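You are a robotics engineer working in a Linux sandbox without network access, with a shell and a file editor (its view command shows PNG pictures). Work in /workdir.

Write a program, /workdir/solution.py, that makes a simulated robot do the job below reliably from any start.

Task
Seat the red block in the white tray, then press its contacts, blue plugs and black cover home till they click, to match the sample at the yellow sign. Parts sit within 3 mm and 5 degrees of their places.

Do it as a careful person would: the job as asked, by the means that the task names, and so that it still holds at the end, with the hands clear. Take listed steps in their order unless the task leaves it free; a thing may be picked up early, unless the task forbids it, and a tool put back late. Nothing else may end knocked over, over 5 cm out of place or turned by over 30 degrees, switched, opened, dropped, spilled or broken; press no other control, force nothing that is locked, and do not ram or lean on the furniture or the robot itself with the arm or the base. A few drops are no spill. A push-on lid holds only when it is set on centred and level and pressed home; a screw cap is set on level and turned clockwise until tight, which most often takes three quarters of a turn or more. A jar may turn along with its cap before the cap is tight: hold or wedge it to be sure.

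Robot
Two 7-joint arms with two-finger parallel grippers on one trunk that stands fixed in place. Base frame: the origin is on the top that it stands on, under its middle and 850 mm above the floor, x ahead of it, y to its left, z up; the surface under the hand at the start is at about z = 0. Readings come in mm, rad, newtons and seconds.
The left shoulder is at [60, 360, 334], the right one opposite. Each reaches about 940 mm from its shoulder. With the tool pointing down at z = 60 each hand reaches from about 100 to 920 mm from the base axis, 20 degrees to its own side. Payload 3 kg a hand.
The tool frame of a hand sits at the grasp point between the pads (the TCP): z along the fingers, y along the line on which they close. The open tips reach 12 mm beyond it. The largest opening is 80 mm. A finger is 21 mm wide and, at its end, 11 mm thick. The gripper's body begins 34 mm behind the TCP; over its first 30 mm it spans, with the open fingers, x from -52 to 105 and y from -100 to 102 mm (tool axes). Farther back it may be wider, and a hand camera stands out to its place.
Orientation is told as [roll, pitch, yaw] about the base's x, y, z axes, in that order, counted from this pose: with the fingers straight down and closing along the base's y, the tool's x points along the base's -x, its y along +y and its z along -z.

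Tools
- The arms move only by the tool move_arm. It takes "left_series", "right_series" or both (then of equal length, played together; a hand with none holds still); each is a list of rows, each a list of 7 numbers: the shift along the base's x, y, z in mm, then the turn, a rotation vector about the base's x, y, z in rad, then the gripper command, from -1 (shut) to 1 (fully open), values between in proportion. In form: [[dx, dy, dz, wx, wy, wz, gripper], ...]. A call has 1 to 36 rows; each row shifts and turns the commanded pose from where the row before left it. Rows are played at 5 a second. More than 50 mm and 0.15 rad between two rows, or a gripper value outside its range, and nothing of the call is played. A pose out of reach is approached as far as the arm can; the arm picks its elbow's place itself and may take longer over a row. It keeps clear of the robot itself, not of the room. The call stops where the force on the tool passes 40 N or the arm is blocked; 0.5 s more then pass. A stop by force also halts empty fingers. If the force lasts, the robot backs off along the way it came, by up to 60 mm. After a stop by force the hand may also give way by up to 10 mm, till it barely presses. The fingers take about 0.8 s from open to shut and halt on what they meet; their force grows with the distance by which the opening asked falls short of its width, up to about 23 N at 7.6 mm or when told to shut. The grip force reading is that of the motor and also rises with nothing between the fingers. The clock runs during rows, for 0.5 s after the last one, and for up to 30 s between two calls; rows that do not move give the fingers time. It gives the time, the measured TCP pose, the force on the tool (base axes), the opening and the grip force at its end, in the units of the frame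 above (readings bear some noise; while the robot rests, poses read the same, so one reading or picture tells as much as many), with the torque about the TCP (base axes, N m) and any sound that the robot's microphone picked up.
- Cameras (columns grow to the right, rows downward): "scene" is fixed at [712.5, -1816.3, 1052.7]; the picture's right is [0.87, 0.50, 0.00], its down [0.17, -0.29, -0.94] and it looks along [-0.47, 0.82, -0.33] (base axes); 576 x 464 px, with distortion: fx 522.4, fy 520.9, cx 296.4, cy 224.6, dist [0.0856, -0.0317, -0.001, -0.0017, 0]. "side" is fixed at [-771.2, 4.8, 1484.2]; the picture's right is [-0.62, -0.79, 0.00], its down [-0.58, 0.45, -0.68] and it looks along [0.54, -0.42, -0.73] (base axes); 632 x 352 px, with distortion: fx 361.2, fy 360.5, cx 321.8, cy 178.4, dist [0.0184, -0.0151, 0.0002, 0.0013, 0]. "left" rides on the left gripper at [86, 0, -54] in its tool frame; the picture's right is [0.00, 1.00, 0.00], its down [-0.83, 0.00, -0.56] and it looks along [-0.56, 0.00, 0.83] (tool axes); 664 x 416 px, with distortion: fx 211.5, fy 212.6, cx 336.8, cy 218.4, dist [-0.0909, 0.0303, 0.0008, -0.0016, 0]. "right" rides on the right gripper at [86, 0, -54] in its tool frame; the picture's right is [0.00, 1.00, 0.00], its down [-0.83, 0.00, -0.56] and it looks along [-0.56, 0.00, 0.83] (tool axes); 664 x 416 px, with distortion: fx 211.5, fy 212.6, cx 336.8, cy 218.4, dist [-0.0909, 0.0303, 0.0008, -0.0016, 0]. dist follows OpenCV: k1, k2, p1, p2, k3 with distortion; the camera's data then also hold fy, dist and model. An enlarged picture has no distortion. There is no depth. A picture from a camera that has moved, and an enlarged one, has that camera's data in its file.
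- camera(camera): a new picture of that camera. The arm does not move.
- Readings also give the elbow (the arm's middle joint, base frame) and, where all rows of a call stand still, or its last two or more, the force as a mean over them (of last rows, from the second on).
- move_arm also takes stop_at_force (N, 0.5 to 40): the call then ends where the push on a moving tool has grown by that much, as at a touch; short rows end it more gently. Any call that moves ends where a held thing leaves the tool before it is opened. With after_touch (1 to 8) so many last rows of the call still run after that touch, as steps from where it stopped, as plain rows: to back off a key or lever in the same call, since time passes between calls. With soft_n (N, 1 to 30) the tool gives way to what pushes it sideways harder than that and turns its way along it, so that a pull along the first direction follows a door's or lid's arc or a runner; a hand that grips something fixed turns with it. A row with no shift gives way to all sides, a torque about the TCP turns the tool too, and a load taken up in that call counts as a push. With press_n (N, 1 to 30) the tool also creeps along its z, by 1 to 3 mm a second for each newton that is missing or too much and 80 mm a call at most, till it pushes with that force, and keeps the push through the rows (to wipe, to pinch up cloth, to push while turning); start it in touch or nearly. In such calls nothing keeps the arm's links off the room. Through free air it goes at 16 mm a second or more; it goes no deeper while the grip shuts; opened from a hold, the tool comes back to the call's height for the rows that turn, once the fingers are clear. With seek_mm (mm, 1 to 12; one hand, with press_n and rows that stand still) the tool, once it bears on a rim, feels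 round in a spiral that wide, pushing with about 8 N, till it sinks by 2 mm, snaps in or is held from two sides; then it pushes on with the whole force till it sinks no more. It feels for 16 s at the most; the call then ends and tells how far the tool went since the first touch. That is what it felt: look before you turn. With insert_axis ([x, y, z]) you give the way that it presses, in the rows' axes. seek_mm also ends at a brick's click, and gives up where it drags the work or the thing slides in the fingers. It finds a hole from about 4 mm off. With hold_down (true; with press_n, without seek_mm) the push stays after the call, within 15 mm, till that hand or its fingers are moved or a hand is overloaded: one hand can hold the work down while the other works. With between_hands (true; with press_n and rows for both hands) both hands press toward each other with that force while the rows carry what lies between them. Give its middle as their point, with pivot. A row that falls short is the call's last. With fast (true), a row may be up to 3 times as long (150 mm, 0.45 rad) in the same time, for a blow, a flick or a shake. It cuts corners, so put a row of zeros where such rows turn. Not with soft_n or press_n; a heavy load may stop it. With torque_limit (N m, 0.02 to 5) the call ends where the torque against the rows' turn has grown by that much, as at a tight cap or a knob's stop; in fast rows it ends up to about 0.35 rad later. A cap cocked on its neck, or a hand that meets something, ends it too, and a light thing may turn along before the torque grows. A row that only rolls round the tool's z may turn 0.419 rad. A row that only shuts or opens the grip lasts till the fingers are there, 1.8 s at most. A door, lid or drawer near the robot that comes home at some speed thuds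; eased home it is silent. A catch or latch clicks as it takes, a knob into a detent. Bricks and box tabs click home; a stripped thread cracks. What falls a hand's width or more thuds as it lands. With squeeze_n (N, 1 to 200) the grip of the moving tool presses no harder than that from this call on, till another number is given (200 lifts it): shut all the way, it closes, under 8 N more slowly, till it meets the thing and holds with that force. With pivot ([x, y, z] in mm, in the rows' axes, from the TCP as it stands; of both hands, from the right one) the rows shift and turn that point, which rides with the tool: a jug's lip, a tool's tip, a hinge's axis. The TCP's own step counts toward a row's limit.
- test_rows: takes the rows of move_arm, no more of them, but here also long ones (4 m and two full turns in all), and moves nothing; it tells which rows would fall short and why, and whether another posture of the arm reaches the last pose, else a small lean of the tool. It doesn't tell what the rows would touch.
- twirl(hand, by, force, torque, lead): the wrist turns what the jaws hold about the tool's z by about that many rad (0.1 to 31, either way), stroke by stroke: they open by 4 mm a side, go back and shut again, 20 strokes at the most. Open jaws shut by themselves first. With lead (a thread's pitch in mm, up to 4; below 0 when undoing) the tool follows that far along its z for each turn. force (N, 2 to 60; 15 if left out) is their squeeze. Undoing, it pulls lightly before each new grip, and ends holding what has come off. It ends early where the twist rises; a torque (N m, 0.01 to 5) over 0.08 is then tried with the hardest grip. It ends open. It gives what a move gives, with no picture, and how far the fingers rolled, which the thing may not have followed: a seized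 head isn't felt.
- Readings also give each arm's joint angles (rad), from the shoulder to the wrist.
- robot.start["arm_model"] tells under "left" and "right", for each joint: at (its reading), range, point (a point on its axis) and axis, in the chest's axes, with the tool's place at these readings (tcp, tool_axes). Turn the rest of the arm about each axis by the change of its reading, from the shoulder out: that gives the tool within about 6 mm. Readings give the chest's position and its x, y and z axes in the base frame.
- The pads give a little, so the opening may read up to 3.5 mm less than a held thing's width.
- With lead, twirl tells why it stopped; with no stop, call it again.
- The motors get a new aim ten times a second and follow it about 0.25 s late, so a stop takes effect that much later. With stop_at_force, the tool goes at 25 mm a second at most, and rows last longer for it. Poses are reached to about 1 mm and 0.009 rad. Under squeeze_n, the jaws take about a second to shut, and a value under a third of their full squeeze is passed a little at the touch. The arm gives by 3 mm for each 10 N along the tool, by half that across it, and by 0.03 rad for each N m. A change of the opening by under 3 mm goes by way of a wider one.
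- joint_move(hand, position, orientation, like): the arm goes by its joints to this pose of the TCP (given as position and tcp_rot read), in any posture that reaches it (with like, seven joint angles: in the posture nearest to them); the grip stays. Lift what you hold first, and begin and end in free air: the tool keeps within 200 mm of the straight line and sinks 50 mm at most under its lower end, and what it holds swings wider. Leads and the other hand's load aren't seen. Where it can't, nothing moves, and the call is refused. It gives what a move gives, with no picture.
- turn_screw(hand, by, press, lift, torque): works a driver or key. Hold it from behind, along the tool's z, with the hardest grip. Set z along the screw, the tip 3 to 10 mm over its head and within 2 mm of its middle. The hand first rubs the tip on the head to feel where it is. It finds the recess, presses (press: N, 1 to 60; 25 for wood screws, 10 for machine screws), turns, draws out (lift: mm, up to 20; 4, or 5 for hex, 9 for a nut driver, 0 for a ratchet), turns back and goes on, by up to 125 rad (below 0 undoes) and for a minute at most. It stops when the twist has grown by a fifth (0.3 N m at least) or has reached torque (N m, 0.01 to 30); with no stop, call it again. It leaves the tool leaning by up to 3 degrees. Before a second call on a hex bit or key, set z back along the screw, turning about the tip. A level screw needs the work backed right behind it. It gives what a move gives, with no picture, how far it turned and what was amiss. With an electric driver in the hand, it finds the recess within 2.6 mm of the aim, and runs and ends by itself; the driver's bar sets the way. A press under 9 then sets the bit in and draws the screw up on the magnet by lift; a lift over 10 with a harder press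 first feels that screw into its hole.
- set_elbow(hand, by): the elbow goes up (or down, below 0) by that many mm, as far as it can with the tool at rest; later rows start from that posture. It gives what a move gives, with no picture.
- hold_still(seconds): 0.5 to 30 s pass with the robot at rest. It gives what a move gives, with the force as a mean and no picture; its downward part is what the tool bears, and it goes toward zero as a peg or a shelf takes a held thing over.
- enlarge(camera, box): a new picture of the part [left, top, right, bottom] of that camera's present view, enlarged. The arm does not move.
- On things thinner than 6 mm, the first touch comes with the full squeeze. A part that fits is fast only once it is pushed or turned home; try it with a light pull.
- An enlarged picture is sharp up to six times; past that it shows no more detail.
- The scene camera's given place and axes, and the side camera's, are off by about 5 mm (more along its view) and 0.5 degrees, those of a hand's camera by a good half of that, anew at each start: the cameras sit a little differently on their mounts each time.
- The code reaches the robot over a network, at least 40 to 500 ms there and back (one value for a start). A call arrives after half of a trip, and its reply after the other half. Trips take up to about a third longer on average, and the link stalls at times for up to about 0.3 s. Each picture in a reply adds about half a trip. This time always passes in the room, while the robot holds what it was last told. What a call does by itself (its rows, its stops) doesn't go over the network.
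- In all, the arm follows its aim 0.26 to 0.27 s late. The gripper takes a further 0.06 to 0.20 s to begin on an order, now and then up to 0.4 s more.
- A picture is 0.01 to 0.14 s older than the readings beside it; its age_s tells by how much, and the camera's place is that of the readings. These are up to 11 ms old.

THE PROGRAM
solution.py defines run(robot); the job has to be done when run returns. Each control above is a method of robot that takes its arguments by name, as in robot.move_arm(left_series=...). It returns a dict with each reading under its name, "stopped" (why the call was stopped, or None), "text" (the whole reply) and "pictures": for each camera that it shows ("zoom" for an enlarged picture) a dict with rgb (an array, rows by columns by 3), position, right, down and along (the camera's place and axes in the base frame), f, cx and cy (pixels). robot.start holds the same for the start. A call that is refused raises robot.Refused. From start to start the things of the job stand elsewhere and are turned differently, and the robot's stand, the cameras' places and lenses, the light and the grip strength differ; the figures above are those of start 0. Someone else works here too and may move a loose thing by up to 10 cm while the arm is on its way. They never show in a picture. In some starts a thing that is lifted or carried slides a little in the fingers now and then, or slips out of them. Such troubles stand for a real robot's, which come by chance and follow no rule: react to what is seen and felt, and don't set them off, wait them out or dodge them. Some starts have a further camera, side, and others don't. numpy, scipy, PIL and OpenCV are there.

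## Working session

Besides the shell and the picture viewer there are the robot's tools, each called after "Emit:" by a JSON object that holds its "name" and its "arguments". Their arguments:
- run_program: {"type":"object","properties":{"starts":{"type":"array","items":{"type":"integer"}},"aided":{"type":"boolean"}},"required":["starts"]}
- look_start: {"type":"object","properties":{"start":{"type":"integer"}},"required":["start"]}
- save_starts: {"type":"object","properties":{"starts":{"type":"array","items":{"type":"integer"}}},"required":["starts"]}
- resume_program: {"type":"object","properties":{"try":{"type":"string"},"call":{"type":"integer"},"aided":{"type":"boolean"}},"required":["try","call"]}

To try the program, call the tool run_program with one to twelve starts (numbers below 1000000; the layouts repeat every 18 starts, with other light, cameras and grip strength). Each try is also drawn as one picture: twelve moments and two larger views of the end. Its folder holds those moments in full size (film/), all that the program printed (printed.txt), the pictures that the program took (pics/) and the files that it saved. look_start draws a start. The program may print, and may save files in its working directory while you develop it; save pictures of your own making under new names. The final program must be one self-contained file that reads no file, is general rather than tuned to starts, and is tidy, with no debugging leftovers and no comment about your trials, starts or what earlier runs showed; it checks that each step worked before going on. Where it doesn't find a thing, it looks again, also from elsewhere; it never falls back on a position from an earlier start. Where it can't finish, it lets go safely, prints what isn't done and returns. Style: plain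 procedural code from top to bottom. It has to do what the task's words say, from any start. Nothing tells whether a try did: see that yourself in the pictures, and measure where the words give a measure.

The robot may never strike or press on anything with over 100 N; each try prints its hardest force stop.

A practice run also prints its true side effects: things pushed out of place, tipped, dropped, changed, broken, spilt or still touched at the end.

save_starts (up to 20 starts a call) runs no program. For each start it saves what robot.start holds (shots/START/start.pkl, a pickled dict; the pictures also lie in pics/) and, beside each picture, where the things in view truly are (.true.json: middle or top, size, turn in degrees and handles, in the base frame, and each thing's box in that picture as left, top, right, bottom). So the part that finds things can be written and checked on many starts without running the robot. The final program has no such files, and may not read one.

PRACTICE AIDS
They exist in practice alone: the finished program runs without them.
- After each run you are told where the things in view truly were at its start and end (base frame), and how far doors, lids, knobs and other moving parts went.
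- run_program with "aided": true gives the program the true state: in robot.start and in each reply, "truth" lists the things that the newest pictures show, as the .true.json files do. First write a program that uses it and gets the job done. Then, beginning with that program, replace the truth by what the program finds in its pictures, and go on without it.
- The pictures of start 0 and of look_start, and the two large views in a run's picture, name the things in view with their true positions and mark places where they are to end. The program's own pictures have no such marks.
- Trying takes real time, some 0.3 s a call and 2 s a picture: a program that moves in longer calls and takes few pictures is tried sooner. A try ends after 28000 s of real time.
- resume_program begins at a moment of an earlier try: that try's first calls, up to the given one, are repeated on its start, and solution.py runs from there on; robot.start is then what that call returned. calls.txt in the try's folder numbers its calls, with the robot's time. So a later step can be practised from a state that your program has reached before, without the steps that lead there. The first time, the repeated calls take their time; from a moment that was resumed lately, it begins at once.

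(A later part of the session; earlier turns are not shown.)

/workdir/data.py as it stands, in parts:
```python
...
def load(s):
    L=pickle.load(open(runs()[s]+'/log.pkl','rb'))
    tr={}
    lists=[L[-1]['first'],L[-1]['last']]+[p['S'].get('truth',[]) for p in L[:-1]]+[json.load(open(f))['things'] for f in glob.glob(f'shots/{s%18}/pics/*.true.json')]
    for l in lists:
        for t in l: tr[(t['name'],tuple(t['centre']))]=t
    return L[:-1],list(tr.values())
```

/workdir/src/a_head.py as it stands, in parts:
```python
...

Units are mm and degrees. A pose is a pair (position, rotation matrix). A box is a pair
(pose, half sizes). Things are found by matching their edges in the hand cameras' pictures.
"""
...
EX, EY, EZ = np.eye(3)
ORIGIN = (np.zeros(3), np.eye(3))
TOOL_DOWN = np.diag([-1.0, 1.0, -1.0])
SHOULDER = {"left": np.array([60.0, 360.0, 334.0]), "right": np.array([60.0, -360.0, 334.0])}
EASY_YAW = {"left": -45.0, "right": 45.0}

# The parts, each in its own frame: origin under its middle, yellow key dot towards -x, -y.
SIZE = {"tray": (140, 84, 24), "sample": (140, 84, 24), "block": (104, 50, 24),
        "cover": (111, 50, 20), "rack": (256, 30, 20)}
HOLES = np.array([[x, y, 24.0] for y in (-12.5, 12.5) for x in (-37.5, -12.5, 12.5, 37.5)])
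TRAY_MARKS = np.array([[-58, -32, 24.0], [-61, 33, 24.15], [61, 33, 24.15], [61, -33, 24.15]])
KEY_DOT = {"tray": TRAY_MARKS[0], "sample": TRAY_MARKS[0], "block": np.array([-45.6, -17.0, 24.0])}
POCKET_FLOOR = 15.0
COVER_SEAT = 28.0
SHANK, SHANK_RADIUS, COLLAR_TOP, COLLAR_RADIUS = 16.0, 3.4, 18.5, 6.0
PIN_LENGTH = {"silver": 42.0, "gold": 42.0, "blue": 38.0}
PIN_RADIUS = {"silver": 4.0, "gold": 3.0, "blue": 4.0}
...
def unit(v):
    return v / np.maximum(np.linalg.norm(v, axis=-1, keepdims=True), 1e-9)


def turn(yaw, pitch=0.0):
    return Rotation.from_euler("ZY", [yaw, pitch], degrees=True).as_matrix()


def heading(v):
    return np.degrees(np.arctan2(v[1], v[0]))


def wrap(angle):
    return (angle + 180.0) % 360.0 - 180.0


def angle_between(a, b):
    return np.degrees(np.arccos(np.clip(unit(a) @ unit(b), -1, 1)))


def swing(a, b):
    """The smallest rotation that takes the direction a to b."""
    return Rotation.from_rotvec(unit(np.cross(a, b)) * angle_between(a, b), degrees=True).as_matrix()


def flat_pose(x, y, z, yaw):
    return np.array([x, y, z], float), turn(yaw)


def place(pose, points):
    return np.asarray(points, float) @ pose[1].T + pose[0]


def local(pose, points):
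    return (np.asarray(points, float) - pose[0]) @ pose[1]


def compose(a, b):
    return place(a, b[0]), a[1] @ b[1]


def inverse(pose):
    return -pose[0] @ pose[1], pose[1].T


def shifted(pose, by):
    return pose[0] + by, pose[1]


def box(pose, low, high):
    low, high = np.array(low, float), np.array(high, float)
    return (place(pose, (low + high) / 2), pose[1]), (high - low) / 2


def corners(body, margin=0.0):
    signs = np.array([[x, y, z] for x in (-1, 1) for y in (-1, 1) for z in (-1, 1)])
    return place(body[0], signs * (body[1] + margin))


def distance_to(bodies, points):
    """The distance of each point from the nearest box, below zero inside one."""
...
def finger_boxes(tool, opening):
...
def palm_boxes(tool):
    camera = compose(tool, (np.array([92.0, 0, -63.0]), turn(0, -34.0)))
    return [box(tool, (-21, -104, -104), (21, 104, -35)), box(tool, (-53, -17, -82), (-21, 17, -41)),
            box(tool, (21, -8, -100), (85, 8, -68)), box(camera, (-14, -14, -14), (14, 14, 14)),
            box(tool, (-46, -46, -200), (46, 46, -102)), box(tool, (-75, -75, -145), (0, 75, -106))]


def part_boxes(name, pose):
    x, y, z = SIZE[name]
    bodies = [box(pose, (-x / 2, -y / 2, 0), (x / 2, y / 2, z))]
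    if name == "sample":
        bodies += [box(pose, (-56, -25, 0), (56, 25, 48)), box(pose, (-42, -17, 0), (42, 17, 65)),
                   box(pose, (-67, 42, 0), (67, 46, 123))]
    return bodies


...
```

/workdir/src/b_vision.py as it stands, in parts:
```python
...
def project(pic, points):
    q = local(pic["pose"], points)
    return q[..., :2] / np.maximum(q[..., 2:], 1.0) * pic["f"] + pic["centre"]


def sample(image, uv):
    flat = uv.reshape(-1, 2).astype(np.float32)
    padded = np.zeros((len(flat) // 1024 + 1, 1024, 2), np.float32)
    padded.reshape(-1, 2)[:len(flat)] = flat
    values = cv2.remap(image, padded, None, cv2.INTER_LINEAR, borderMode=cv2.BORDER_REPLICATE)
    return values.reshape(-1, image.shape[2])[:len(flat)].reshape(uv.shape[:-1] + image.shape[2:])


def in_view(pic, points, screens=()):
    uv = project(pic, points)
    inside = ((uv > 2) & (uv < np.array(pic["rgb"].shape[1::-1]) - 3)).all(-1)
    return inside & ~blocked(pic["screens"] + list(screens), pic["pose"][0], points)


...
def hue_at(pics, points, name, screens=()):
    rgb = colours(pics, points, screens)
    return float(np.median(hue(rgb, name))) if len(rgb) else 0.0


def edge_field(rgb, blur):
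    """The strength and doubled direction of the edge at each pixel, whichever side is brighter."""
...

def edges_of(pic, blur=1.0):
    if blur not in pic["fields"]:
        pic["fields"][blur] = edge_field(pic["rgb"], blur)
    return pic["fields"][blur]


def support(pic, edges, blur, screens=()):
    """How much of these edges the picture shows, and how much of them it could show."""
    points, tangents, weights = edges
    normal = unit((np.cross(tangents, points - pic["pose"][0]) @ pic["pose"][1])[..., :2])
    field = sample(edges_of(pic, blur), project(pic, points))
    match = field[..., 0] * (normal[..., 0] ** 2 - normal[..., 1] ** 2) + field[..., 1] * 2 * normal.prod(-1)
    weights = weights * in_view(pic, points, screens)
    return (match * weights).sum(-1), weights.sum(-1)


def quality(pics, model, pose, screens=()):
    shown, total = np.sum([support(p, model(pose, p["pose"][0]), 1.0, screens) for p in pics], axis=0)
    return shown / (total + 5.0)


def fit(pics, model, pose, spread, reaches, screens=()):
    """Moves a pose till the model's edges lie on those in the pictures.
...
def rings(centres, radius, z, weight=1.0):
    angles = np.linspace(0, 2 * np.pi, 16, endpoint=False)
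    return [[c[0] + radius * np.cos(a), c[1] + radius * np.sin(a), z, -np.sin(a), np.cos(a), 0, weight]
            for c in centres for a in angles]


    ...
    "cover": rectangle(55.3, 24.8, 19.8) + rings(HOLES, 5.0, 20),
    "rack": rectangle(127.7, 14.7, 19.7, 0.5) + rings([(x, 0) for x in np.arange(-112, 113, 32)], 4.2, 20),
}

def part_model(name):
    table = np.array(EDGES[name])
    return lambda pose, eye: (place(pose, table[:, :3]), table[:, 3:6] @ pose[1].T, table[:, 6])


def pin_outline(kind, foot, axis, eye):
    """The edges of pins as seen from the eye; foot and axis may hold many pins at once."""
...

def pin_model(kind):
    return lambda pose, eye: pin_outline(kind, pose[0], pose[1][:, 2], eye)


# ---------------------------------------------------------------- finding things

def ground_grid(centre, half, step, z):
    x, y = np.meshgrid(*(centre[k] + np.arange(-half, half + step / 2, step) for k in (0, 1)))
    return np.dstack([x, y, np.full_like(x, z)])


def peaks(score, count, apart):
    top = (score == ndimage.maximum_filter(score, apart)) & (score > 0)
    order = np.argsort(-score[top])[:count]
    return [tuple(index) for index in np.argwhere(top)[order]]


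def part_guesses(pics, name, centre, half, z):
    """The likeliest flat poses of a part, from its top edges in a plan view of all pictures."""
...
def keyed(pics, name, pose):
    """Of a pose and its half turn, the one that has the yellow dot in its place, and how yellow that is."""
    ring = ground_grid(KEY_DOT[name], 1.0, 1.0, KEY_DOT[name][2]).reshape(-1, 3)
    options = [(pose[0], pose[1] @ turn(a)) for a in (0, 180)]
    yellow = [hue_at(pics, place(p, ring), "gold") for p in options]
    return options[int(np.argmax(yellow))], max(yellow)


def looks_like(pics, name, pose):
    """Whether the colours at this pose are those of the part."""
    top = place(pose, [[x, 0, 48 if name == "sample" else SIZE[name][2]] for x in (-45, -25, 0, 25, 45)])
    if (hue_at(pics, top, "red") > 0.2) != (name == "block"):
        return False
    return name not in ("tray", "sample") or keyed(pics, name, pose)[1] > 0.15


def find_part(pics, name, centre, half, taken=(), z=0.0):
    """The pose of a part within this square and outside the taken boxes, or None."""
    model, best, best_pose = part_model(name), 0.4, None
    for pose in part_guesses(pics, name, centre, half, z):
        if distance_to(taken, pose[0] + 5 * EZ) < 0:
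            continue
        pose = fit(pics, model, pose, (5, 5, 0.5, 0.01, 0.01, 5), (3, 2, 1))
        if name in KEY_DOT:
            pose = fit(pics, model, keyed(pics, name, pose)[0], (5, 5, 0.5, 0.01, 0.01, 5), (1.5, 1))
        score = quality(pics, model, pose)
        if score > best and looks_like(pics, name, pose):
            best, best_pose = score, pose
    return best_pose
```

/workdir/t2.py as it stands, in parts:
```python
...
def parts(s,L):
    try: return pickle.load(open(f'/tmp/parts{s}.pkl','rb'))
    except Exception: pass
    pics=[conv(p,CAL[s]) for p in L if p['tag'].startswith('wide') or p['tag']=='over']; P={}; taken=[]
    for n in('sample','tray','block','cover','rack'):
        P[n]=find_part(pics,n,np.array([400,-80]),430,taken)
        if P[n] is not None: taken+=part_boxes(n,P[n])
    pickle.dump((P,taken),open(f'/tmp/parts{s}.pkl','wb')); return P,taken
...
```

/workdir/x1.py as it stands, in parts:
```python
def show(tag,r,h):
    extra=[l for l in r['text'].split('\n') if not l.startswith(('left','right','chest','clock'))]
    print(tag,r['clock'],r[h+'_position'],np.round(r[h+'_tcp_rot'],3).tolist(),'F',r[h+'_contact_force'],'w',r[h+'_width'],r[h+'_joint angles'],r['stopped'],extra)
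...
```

View /workdir/runs/009_start4/film.png

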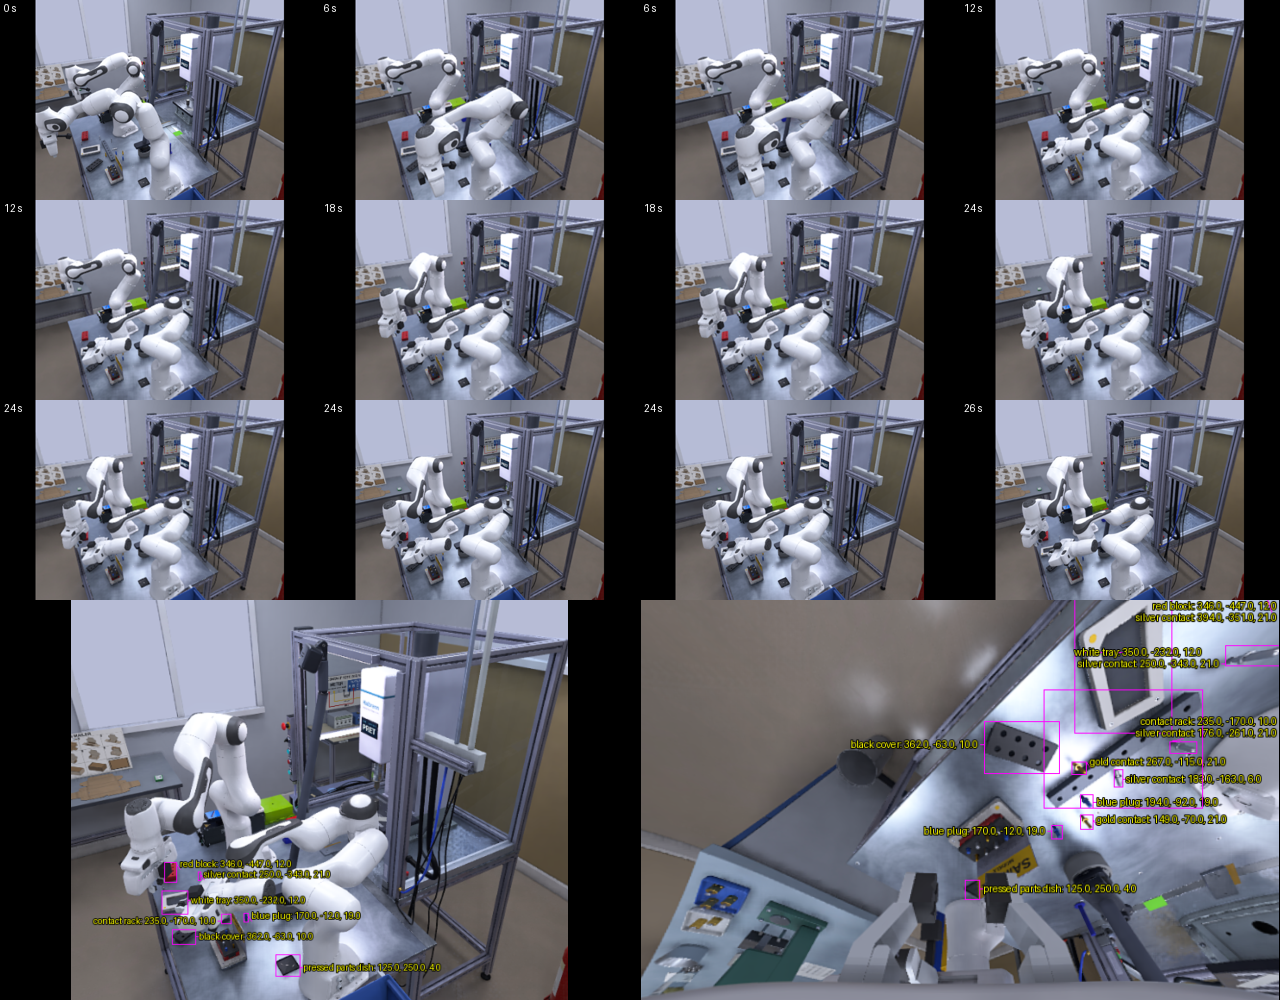

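```bash
cd /workdir && python3 - <<'E'
s=open('src/a_head.py').read()
s=s.replace('''EASY_YAW = {"left": -45.0, "right": 45.0}
''','''EASY_YAW = {"left": -45.0, "right": 45.0}
OTHER = {"left": "right", "right": "left"}
REST = {"left": (350.0, 580.0, 400.0), "right": (350.0, -580.0, 400.0)}
LOOK_HEIGHT = 155.0
''')
s=s.replace('''POCKET_FLOOR = 15.0''','''RACK_HOLES = np.array([[x, 0, 4.0] for x in range(-112, 113, 32)])
POCKET_FLOOR = 15.0''')
a=s.index('def part_boxes')
s=s[:a]+'''def trunk_boxes():
    return [box(ORIGIN, (-60, -60, 0), (60, 60, 330))] + [
        box((SHOULDER[hand] * [1, 1, 0], np.eye(3)), (-150, -75, 0), (72, 75, 140)) for hand in SHOULDER]


def thing_boxes(name, pose):
    if name in PIN_LENGTH:
        return [box(pose, (-r, -r, low), (r, r, high)) for r, low, high in (
            (3.0, 0, SHANK), (5.2, SHANK, COLLAR_TOP), (0.87 * PIN_RADIUS[name], COLLAR_TOP, PIN_LENGTH[name]))]
    x, y, z = SIZE[name]
    bodies = [box(pose, (-x / 2, -y / 2, 0), (x / 2, y / 2, z))]
    if name == "sample":
        bodies += [box(pose, (-56, -25, 0), (56, 25, 48)), box(pose, (-42, -17, 0), (42, 17, 65)),
                   box(pose, (-67, 42, 0), (67, 46, 123))]
    return bodies


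def boxes_of(things):
    return [body for name, pose in things for body in thing_boxes(name, pose)]


def edge_points(bodies, spacing):
    points = []
    for body in bodies:
        ends = corners(body)
        for a, b in BOX_EDGES:
            points.append(np.linspace(ends[a], ends[b], 2 + int(np.linalg.norm(ends[b] - ends[a]) / spacing)))
    return np.concatenate(points)


def shape_of(bodies, spacing):
    return bodies, edge_points(bodies, spacing)


def gap(shape, pose, obstacles):
    """The least distance between the obstacles and a shape that is given in the frame of this pose."""
    bodies, points = shape[0], place(pose, shape[1])
    low, high = points.min(0) - 40, points.max(0) + 40
    near = [b for b in obstacles if (np.abs(b[0][0] - (low + high) / 2) < (high - low) / 2 + np.abs(b[0][1]) @ b[1]).all()]
    if not near:
        return 40.0
    tips = local(pose, np.concatenate([corners(b) for b in near]))
    return min(40.0, distance_to(near, points).min(), distance_to(bodies, tips).min())
'''
s=s.replace('''TOOL_DOWN = np''','''BOX_SIGNS = np.array([[x, y, z] for x in (-1, 1) for y in (-1, 1) for z in (-1, 1)])
BOX_EDGES = [(a, a | bit) for a in range(8) for bit in (1, 2, 4) if not a & bit]
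TOOL_DOWN = np''').replace('''    signs = np.array([[x, y, z] for x in (-1, 1) for y in (-1, 1) for z in (-1, 1)])
    return place(body[0], signs * (body[1] + margin))''','''    return place(body[0], BOX_SIGNS * (body[1] + margin))''')
s=s.replace('''def box(pose, low''','''def tilt(pose):
    return angle_between(pose[1][:, 2], EZ)


def box(pose, low''')
open('src/a_head.py','w').write(s)

s=open('src/b_vision.py').read()
a=s.index('def edges_of'); b=s.index('def support')
s=s[:a]+s[b:]
s=s.replace('def support(pic, edges, blur, screens=())','def support(pic, edges, screens=())').replace('edges_of(pic, blur)','pic["edges"]')
s=s.replace('model(pose, p["pose"][0]), 1.0, screens)','model(pose, p["pose"][0]), screens)')
s=s.replace('rings([(x, 0) for x in np.arange(-112, 113, 32)], 4.2, 20)','rings(RACK_HOLES, 4.2, 20)')
s=s.replace('''def part_model(name):
    table''','''def model_of(name):
    """A function that gives the edges of a thing at a pose, as seen from an eye."""
    if name in PIN_LENGTH:
        return lambda pose, eye: pin_outline(name, pose[0], pose[1][:, 2], eye)
    table''')
a=s.index('def pin_model'); b=s.index('# ---------------------------------------------------------------- finding')
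s=s[:a]+s[b:]
s=s.replace('part_model(','model_of(')
open('src/b_vision.py','w').write(s)
E
cat > src/c_pins.py <<'E'


def pin_kind(pics, pose, screens=()):
    points = place(pose, [[0, 0, h] for h in np.arange(20, 35, 2.0)])
    gold, blue = hue_at(pics, points, "gold", screens), hue_at(pics, points, "blue", screens)
    return "gold" if gold > 0.25 else "blue" if blue > 0.3 else "silver"


def middle(name, pose):
    return place(pose, [0, 0, (PIN_LENGTH[name] if name in PIN_LENGTH else SIZE[name][2]) / 2])


def without(pic, parts):
    """A copy of the picture in which the edges that belong to these parts are wiped out."""
    wipe = np.zeros(pic["rgb"].shape[:2], np.uint8)
    for name, pose in parts.items():
        width = int(2 + 3 * pic["f"] / np.linalg.norm(pose[0] - pic["pose"][0]))
        for body in thing_boxes(name, pose):
            if local(pic["pose"], corners(body))[:, 2].min() < 20:
                continue
            uv = project(pic, corners(body)).round().astype(int)
            for a, b in BOX_EDGES:
                cv2.line(wipe, uv[a].tolist(), uv[b].tolist(), 1, width)
            if name != "rack":
                cv2.fillConvexPoly(wipe, cv2.convexHull(uv), 1)
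        for uv in project(pic, model_of(name)(pose, None)[0]).clip(-999, 9999).round().astype(int):
            cv2.circle(wipe, uv.tolist(), width // 2 + 1, 1, -1)
    return dict(pic, edges=pic["edges"] * (1 - wipe)[..., None])


def pin_guesses(pics, centre, half, taken, heights, count):
    """Places on the table above which all pictures show edges at these heights."""
    grid = ground_grid(centre, half, 2.0, 0.0)
    total, views = np.zeros(grid.shape[:2]), np.zeros(grid.shape[:2])
    for pic in pics:
        blur = 2.5 * pic["f"] / np.linalg.norm(pic["pose"][0] - [centre[0], centre[1], 0])
        strength = cv2.GaussianBlur(np.linalg.norm(pic["edges"], axis=-1), (0, 0), blur)[..., None]
        seen = in_view(pic, grid[::3, ::3] + max(heights) * EZ, taken).repeat(3, 0).repeat(3, 1)[:len(grid), :len(grid)]
        total += seen * np.mean([np.log(sample(strength, project(pic, grid + h * EZ))[..., 0] + 0.05) for h in heights], 0)
        views += seen
    score = np.exp((total - 1.0) / (views + 0.5)) * (views > 1) * (distance_to(taken, grid + 5 * EZ) > 1.5)
    return [grid[i, j] for i, j in peaks(score, count, 5)]


def best_pin(pics, feet, axes):
    shown, total = np.sum([support(p, pin_outline("silver", feet, axes, p["pose"][0])) for p in pics], axis=0)
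    best = np.argmax(shown / (total + 5.0))
    return feet[best], swing(EZ, axes[best])


def standing_pin(pics, spot):
    feet = ground_grid(spot, 4.5, 1.5, spot[2]).reshape(-1, 3)
    return best_pin(pics, feet, np.tile(EZ, (len(feet), 1)))


def lying_pin(pics, spot):
    axes = np.array([turn(a, 3.0) @ EX for a in range(0, 360, 10)])[:, None]
    along, across = (g.reshape(-1, 1) for g in np.meshgrid(np.arange(6, 37, 3.0), np.arange(-3, 3.1, 1.5)))
    feet = spot + 6.5 * EZ - along * axes * [1, 1, 0] + across * np.cross(EZ, axes)
    return best_pin(pics, feet.reshape(-1, 3), np.broadcast_to(axes, feet.shape).reshape(-1, 3))


def settle_pin(pics, pose, screens):
    """The kind, pose and quality of the pin that fits best near this pose."""
    spread = (3, 3, 3, 5, 5, 0.01) if tilt(pose) > 45 else (3, 3, 1, 4, 4, 0.01)
    for reaches in ((2.5, 1.5), (1, 0.7)):
        kind = pin_kind(pics, pose, screens)
        pose = fit(pics, model_of(kind), pose, spread, reaches, screens)
    return kind, pose, quality(pics, model_of(kind), pose, screens)


def find_pins(pics, centre, half, parts, count):
    """The pins within this square, as (kind, pose, quality), the surest first."""
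    taken = boxes_of(parts.items()) + trunk_boxes()
    pics = [without(pic, parts) for pic in pics]
    spots = pin_guesses(pics, centre, half, taken, (8.0, 17.0, 26.0, 36.0), count)
    if "rack" in parts:
        spots += [s for s in place(parts["rack"], RACK_HOLES) if np.abs(s - centre)[:2].max() < half]
    poses = [standing_pin(pics, spot) for spot in spots]
    poses += [lying_pin(pics, spot) for spot in pin_guesses(pics, centre, half, taken, (5.0,), count // 2)]
    pins, found = [], []
    for kind, pose, _ in sorted((settle_pin(pics, pose, taken) for pose in poses), key=lambda pin: -pin[2]):
        score = quality(pics, model_of(kind), pose, taken + found)
        if score > 0.1 and distance_to(found, middle(kind, pose)) > 3:
            pins.append((kind, pose, score))
            found += [(body[0], body[1] + 1.5) for body in thing_boxes(kind, pose)]
    return pins
E
cat > src/d_motion.py <<'E'


# ---------------------------------------------------------------- moving

class Trouble(Exception):
    """A step did not work out."""


def note(cell, reply):
    cell.now.update({key: value for key, value in reply.items() if key != "pictures"})
    return reply


def tool_pose(cell, hand):
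    rotation = Rotation.from_euler("xyz", cell.now[hand + "_tcp_rot"]).as_matrix() @ TOOL_DOWN
    return np.array(cell.now[hand + "_position"], float), rotation


def tool_at(position, yaw, pitch=0.0):
    return np.array(position, float), turn(yaw, pitch) @ TOOL_DOWN


def at_height(pose, z):
    return shifted(pose, max(z - pose[0][2], 0.0) * EZ)


def to_polar(hand, pose):
    """A tool pose as seen from the shoulder: radius, bearing, height, lean (two numbers), twist of the wrist."""
    way = pose[0] - SHOULDER[hand]
    rotation = turn(-heading(way)) @ pose[1] @ TOOL_DOWN
    lean = swing(EZ, rotation[:, 2])
    twist = wrap(heading((lean.T @ rotation)[:, 0]) - EASY_YAW[hand])
    return np.array([np.hypot(*way[:2]), heading(way), way[2], *Rotation.from_matrix(lean).as_rotvec(degrees=True)[:2], twist])


def from_polar(hand, polar):
    radius, bearing, height, lean_x, lean_y, twist = polar
    lean = Rotation.from_rotvec([lean_x, lean_y, 0], degrees=True).as_matrix()
    return (SHOULDER[hand] + turn(bearing) @ [radius, 0, height],
            turn(bearing) @ lean @ turn(twist + EASY_YAW[hand]) @ TOOL_DOWN)


def strain(hand, pose):
    """How near a pose is to the limits of the elbow and the wrist; above 1 it is beyond them."""
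    _, bearing, _, lean_x, _, twist = polar = to_polar(hand, pose)
    inward = from_polar(hand, np.r_[polar[:5], -EASY_YAW[hand]])[1][:, 0]
    wrist = pose[0] - 210 * pose[1][:, 2] + 88 * inward
    stretch = np.linalg.norm(wrist - SHOULDER[hand])
    return max(abs(stretch - 462) / 232, (abs(twist) + 0.5 * abs(lean_x)) / 155)


def glide(hand, start, goal, step=44.0):
    """The poses after the start on the way to the goal, on an arc about the shoulder."""
    a, b = to_polar(hand, start), to_polar(hand, goal)
    by = b - a
    length = np.linalg.norm([by[0], np.radians(by[1]) * max(a[0], b[0]), by[2]])
    swept = np.hypot(by[1] + by[5], np.hypot(by[3], by[4]) + 0.5 * abs(by[1]) * (np.abs([a[3:5], b[3:5]]).max() > 5))
    count = int(np.ceil(max(length / step, swept / 7.5, 1e-3)))
    return [from_polar(hand, a + t * by) for t in np.linspace(0, 1, count + 1)[1:]]


def rows_for(cell, hand, poses):
    grip = cell.opening[hand] / 40.0 - 1.0
    return [[*map(float, b[0] - a[0]), *map(float, Rotation.from_matrix(b[1] @ a[1].T).as_rotvec()), float(grip)]
            for a, b in zip([tool_pose(cell, hand)] + poses, poses)]


def play(cell, hand, poses, **options):
    rows = rows_for(cell, hand, poses)
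    for first in range(0, len(rows), 36):
        reply = note(cell, cell.robot.move_arm(**{hand + "_series": rows[first:first + 36]}, **options))
        if reply["stopped"]:
            break
    return reply


def move(cell, hand, goal, step=44.0, **options):
    return play(cell, hand, glide(hand, tool_pose(cell, hand), goal, step), **options)


def nudge(cell, hand, by, step=44.0, **options):
    return move(cell, hand, shifted(tool_pose(cell, hand), by), step, **options)


def set_fingers(cell, hand, opening):
    cell.opening[hand] = opening
    play(cell, hand, [tool_pose(cell, hand)])
    return cell.now[hand + "_width"]


def home_in(cell, hand, goal, tolerance, way=-EZ):
    """Comes to the goal along this way, in ever shorter steps that take out the arm's play."""
    for left in (6.0, 3.0, 1.5, 0.7, 0.0):
        reply = move(cell, hand, shifted(goal, -left * way), 10.0, stop_at_force=5.0)
        if reply["stopped"]:
            raise Trouble("the hand touched something on its way")
        tool = tool_pose(cell, hand)
        if np.linalg.norm(np.cross(tool[0] - goal[0], way)) < tolerance and np.abs(tool[1] - goal[1]).max() < 0.008:
            return


def obstacles(cell, but=None):
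    things = list(cell.parts.items()) + [pin[:2] for pin in cell.pins if pin[2] > 0.15] + seated_pins(cell)
    return boxes_of([thing for thing in things if thing[1] is not but])


def seated_pins(cell):
    return [(kind, hole_pose(cell, hole, -SHANK)) for hole, kind in cell.seated.items()]


def hole_pose(cell, hole, height):
    return compose(cell.parts["block"], (HOLES[hole] + height * EZ, np.eye(3)))


def hand_shape(cell, hand):
    bodies = finger_boxes(ORIGIN, max(cell.opening[hand], cell.now[hand + "_width"])) + palm_boxes(ORIGIN)
    if hand in cell.load:
        bodies += thing_boxes(cell.load[hand].name, cell.load[hand].pose)
    return shape_of(bodies, 12.0)


def route(cell, hand, goal):
    """The lowest way up, across and down to the goal that keeps the hand and its load clear of all things."""
    start, shape = tool_pose(cell, hand), hand_shape(cell, hand)
    things = obstacles(cell) + [box(ORIGIN, (-2000, -2000, -50), (2000, 2000, 0))]
    for z in np.arange(min(start[0][2], goal[0][2]), 450, 12.0):
        up, over = at_height(start, z), at_height(goal, z)
        if all(gap(shape, pose, things) > 14 for pose in [up] + glide(hand, up, over, 16.0)[::-1]):
            break
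    poses = glide(hand, start, up) + [up] if up[0][2] > start[0][2] else []
    poses += glide(hand, up, over)
    return poses + [over] + glide(hand, over, goal) if over[0][2] > goal[0][2] else poses


def in_reach(cell, hand, poses):
    fewer = poses[::-1][::len(poses) // 36 + 1][::-1]
    return "fall short" not in cell.robot.test_rows(**{hand + "_series": rows_for(cell, hand, fewer)})["text"]


def travel(cell, hand, goal, then=()):
    """Goes to the goal if it and the poses that are to follow are in reach, and tells whether it did."""
    if max(strain(hand, pose) for pose in (goal, *then)) > 1:
        return False
    poses = route(cell, hand, goal)
    later = [pose for a, b in zip((goal, *then), then) for pose in glide(hand, a, b)]
    if not in_reach(cell, hand, poses + later):
        return False
    if play(cell, hand, poses)["stopped"]:
        raise Trouble("the arm was stopped on its way")
    return np.linalg.norm(tool_pose(cell, hand)[0] - goal[0]) < 15


def rest(cell, hand):
    goal = tool_at(REST[hand], heading(REST[hand] - SHOULDER[hand]) + EASY_YAW[hand])
    if np.linalg.norm(tool_pose(cell, hand)[0] - goal[0]) > 40:
        play(cell, hand, route(cell, hand, goal))
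E
cat > src/e_look.py <<'E'


# ---------------------------------------------------------------- looking

def camera_pose(picture):
    axes = np.stack([picture["right"], picture["down"], picture["along"]], axis=1)
    return np.array(picture["position"], float), Rotation.from_matrix(axes).as_matrix()


def photograph(cell, hand, points):
    """An enlarged picture of the part of the hand camera's view that holds these points."""
    lens = cell.robot.start["pictures"][hand]
    rays = local(compose(tool_pose(cell, hand), cell.mount[hand]), points)
    rays = (rays[:, :2] / np.maximum(rays[:, 2:], 1.0)).clip(-1.5, 1.5)
    uv = rays * (1 + lens["dist"][0] * (rays ** 2).sum(1, keepdims=True).clip(0, 1)) * lens["f"] + [lens["cx"], lens["cy"]]
    size = np.array(lens["rgb"].shape[1::-1])
    low, high = np.clip(uv.min(0), 0, size - 40), np.clip(uv.max(0), 40, size)
    shot = cell.robot.enlarge(camera=hand, box=[int(round(v)) for v in (*low, *high)])["pictures"]["zoom"]
    given, rgb = camera_pose(shot), shot["rgb"].astype(np.float32)
    tool = compose(given, inverse(cell.mount[hand]))
    screens = [(b[0], b[1] + 1.0) for b in finger_boxes(tool, cell.now[hand + "_width"]) + palm_boxes(tool)[:1]]
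    sharpness = shot["f"] / np.linalg.norm(np.mean(points, axis=0) - given[0])
    return {"rgb": rgb, "edges": edge_field(rgb, max(1.1, 0.6 * sharpness)), "f": shot["f"],
            "centre": np.array([shot["cx"], shot["cy"]]), "given": given, "tool": tool, "screens": screens,
            "pose": compose(given, cell.correction.get(hand, ORIGIN))}


def around(pose, x, y, low, high):
    return corners(box(pose, (-x, -y, low), (x, y, high)))


def view_pose(cell, hand, target, yaw, pitch, distance):
    """The tool pose from which the camera has the target in the middle of its free view."""
    tool = tool_at(np.zeros(3), yaw, pitch)
    eye = compose(tool, cell.mount[hand])
    return shifted(tool, target - eye[0] - distance * unit(eye[1] @ [0, -0.25, 1]))


def look_from(cell, hand, poses, points, count):
    """Pictures of these points from the first few of the poses that are clear and in reach."""
    pics = []
    for pose in poses:
        if len(pics) < count and gap(hand_shape(cell, hand), pose, obstacles(cell)) > 20 and travel(cell, hand, pose):
            pics.append(photograph(cell, hand, points))
    return pics


def views_of(cell, hand, target, angles):
    easy = heading(target - SHOULDER[hand]) + EASY_YAW[hand]
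    return [view_pose(cell, hand, target, easy + yaw, pitch, distance) for yaw, pitch, distance in angles]


def mark_position(pic, pose, mark):
    """Where the picture shows the tray's yellow dot (mark 0) or the recess of one of its screws."""
    radius, step = (4.5, 0.15) if mark == 0 else (1.4, 0.15)
    grid = place(pose, ground_grid(TRAY_MARKS[mark], 2 * radius + 2.4, step, TRAY_MARKS[mark][2]))
    rgb = sample(pic["rgb"], project(pic, grid))
    signal = rgb[..., :2].mean(-1) - rgb[..., 2] if mark == 0 else -rgb.mean(-1)
    r = np.linalg.norm(ground_grid((0, 0), round(1.8 * radius / step) * step, step, 0.0), axis=-1)
    disc, near = np.clip((radius - r) / 0.5 + 0.5, 0, 1), r < 1.6 * radius
    score = cv2.matchTemplate(signal, ((disc - disc[near].mean()) * near).astype(np.float32), cv2.TM_CCORR)
    top = np.maximum(score - (score.max() - 0.1 * np.ptp(score)), 0)
    i, j = np.array(ndimage.center_of_mass(top)) + len(r) // 2
    return project(pic, sample(grid.astype(np.float32), np.array([j, i])))


def calibrate(cell, hand):
    """Finds how the hand's camera really sits on its mount, from the tray's marks seen from several sides."""
    centre = place(cell.parts["tray"], [0, 0, 24])
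    angles = [(-100, 0, 200), (0, 30, 220), (100, 0, 190), (10, 0, 170), (-55, 10, 220), (55, 10, 220), (-20, 15, 260)]
    pics = look_from(cell, hand, views_of(cell, hand, centre, angles), around(cell.parts["tray"], 84, 56, 24, 24), 4)
    screens = boxes_of(seated_pins(cell) + [("block", cell.parts["block"])])
    seen = []
    for pic in pics:
        tray = find_part([pic], "tray", centre, 90, screens=screens)
        if tray is not None:
            tray = fit([pic], model_of("tray"), tray, (3, 3, 5, 1, 1, 2), (1.5, 1, 0.7), screens)
            shown = in_view(pic, place(tray, TRAY_MARKS), screens)
            seen += [(pic, mark, mark_position(pic, tray, mark)) for mark in np.flatnonzero(shown)]

    def unpack(x):
        return (x[:3], Rotation.from_rotvec(x[3:6] / 1000).as_matrix()), flat_pose(*x[6:])

    def misses(x):
        correction, tray = unpack(x)
        marks = place(tray, TRAY_MARKS)
        errors = [(project(dict(pic, pose=compose(pic["given"], correction)), marks[mark]) - uv)
                  * np.linalg.norm(marks[mark] - pic["given"][0]) / pic["f"] for pic, mark, uv in seen]
        return np.r_[np.ravel(errors), x[:3] / 30, x[3:6] / 50, x[8] / 3]

    x = np.r_[np.zeros(6), centre[:2], 0, heading(cell.parts["tray"][1][:, 0])]
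    for loss in ("soft_l1", "cauchy"):
        x = least_squares(misses, x, loss=loss, f_scale=0.2).x
    if (np.linalg.norm(misses(x)[:-7].reshape(-1, 2), axis=1) < 0.5).sum() < 10:
        raise Trouble("the tray's marks were not seen well enough to check the camera")
    cell.correction[hand], cell.parts["tray"] = unpack(x)


def use_hand(cell, hand):
    rest(cell, OTHER[hand])
    if hand not in cell.correction:
        calibrate(cell, hand)


def find_parts(cell, pics, names, centre, half):
    for name in names:
        others = [(other, pose) for other, pose in cell.parts.items() if other != name]
        pose = find_part(pics, name, centre, half, boxes_of(others))
        if pose is not None:
            cell.parts[name] = pose


def get_bearings(cell):
    """Finds the sample, the tray and the block from high above the table."""
    rest(cell, "left")
    wanted = ("sample", "tray", "block")
    for x, y, yaw in ((400, -50, 45), (400, 150, 45), (450, -300, 0), (550, -50, 20), (330, -100, 90)):
        spot = flat_pose(x, y, 0, yaw)
        for pic in look_from(cell, "right", [view_pose(cell, "right", spot[0], yaw, 14, 480)], around(spot, 260, 470, 0, 0), 1):
            find_parts(cell, [pic], wanted, spot[0], 430)
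        if all(name in cell.parts for name in wanted):
            return calibrate(cell, "right")
    raise Trouble("not found: " + ", ".join(name for name in wanted if name not in cell.parts))


def overlook(cell, hand, area, half, height, count):
    """Pictures of a patch of the table from places round it; each call uses other places."""
    cell.surveys += 1
    poses = []
    for angle in 47.0 * cell.surveys + np.array([0, 180, 90, 270, 45, 225, 135, 315]):
        offset = turn(angle) @ EX * [0.25, 0.45, 0] * height + height * EZ
        tool = tool_at(np.zeros(3), heading(area[1][:, 0]), 19 + np.degrees(np.arctan2(offset[0], height)))
        poses.append(shifted(tool, place(area, offset) - place(tool, cell.mount[hand][0])))
    return look_from(cell, hand, poses, around(area, *half, 0, 40), count)


def note_pins(cell, pics, centre, half, count, least):
    """Replaces what is known of the loose pins in this square by what the pictures show."""
    found = [pin for pin in find_pins(pics, centre, half, cell.parts, count) if pin[2] > least]
    fresh = np.array([middle(*pin[:2]) for pin in found]).reshape(-1, 3)
    kept = [pin for pin in cell.pins if np.abs(middle(*pin[:2]) - centre)[:2].max() > half - 12
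            and np.linalg.norm(fresh - middle(*pin[:2]), axis=1).min(initial=99) > 10]
    cell.pins = kept + found


def survey(cell, hand):
    """Looks over the whole work area for the parts that are still loose."""
    centre = (cell.parts["sample"][0] + cell.parts["tray"][0]) / 2
    if cell.area is None:
        row = cell.parts["sample"][0] - cell.parts["block"][0]
        yaw = heading(np.cross(row, EZ) * np.sign(np.cross(row, EZ) @ centre))
        cell.area = compose(flat_pose(*(cell.parts["sample"][0] - 0.55 * row)[:2], 0, yaw), flat_pose(-40, 0, 0, 0))
    pics = overlook(cell, hand, cell.area, (210, 330), 390, 4)
    find_parts(cell, pics, [name for name in SIZE if name not in cell.fixed], cell.area[0], 360)
    note_pins(cell, pics, cell.area[0], 290, 24, 0.1)


def read_sample(cell):
    """The kind of pin in each hole of the sample."""
    pose = cell.parts["sample"]
    target, front = place(pose, [0, 0, 50]), heading(pose[1][:, 1])
    for hand in ("right", "left"):
        use_hand(cell, hand)
        poses = [view_pose(cell, hand, target, front + yaw, pitch, 220) for yaw, pitch in (
            (180, 34), (100, 0), (-100, 0), (60, 0), (-60, 0), (0, 0), (140, 20), (-140, 20))]
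        pics = look_from(cell, hand, poses, around(pose, 78, 48, 24, 66), 2)
        pose = find_part(pics, "sample", target, 90) if pics else None
        if pose is not None:
            cell.parts["sample"] = pose
            sign = thing_boxes("sample", pose)[-1:]
            return [pin_kind(pics, compose(pose, (hole + 4.5 * EZ, np.eye(3))), sign) for hole in HOLES]
        pose = cell.parts["sample"]
    raise Trouble("the sample could not be read")
E
python3 - <<'E'
s=open('/workdir/src/b_vision.py').read()
a=s.index('def find_part(')
s=s[:a]+'''def find_part(pics, name, centre, half, taken=(), z=0.0, screens=()):
    """The pose of a part within this square and outside the taken boxes, or None."""
    model, best, best_pose = model_of(name), 0.4, None
    for pose in part_guesses(pics, name, centre, half, z):
        if distance_to(taken, pose[0] + 5 * EZ) < 0:
            continue
        pose = fit(pics, model, pose, (5, 5, 0.5, 0.01, 0.01, 5), (3, 2, 1), screens)
        if name in KEY_DOT:
            pose = keyed(pics, name, pose)[0]
        pose = fit(pics, model, pose, (5, 5, 0.5, 0.01, 0.01, 5), (1.5, 1, 0.7), screens)
        score = quality(pics, model, pose, screens)
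        if score > best and looks_like(pics, name, pose, screens):
            best, best_pose = score, pose
    return best_pose
'''
s=s.replace('def looks_like(pics, name, pose):','def looks_like(pics, name, pose, screens):').replace('hue_at(pics, top, "red") > 0.2','hue_at(pics, top, "red", screens) > 0.2')
open('/workdir/src/b_vision.py','w').write(s)
E
```

```text
(no output)
```

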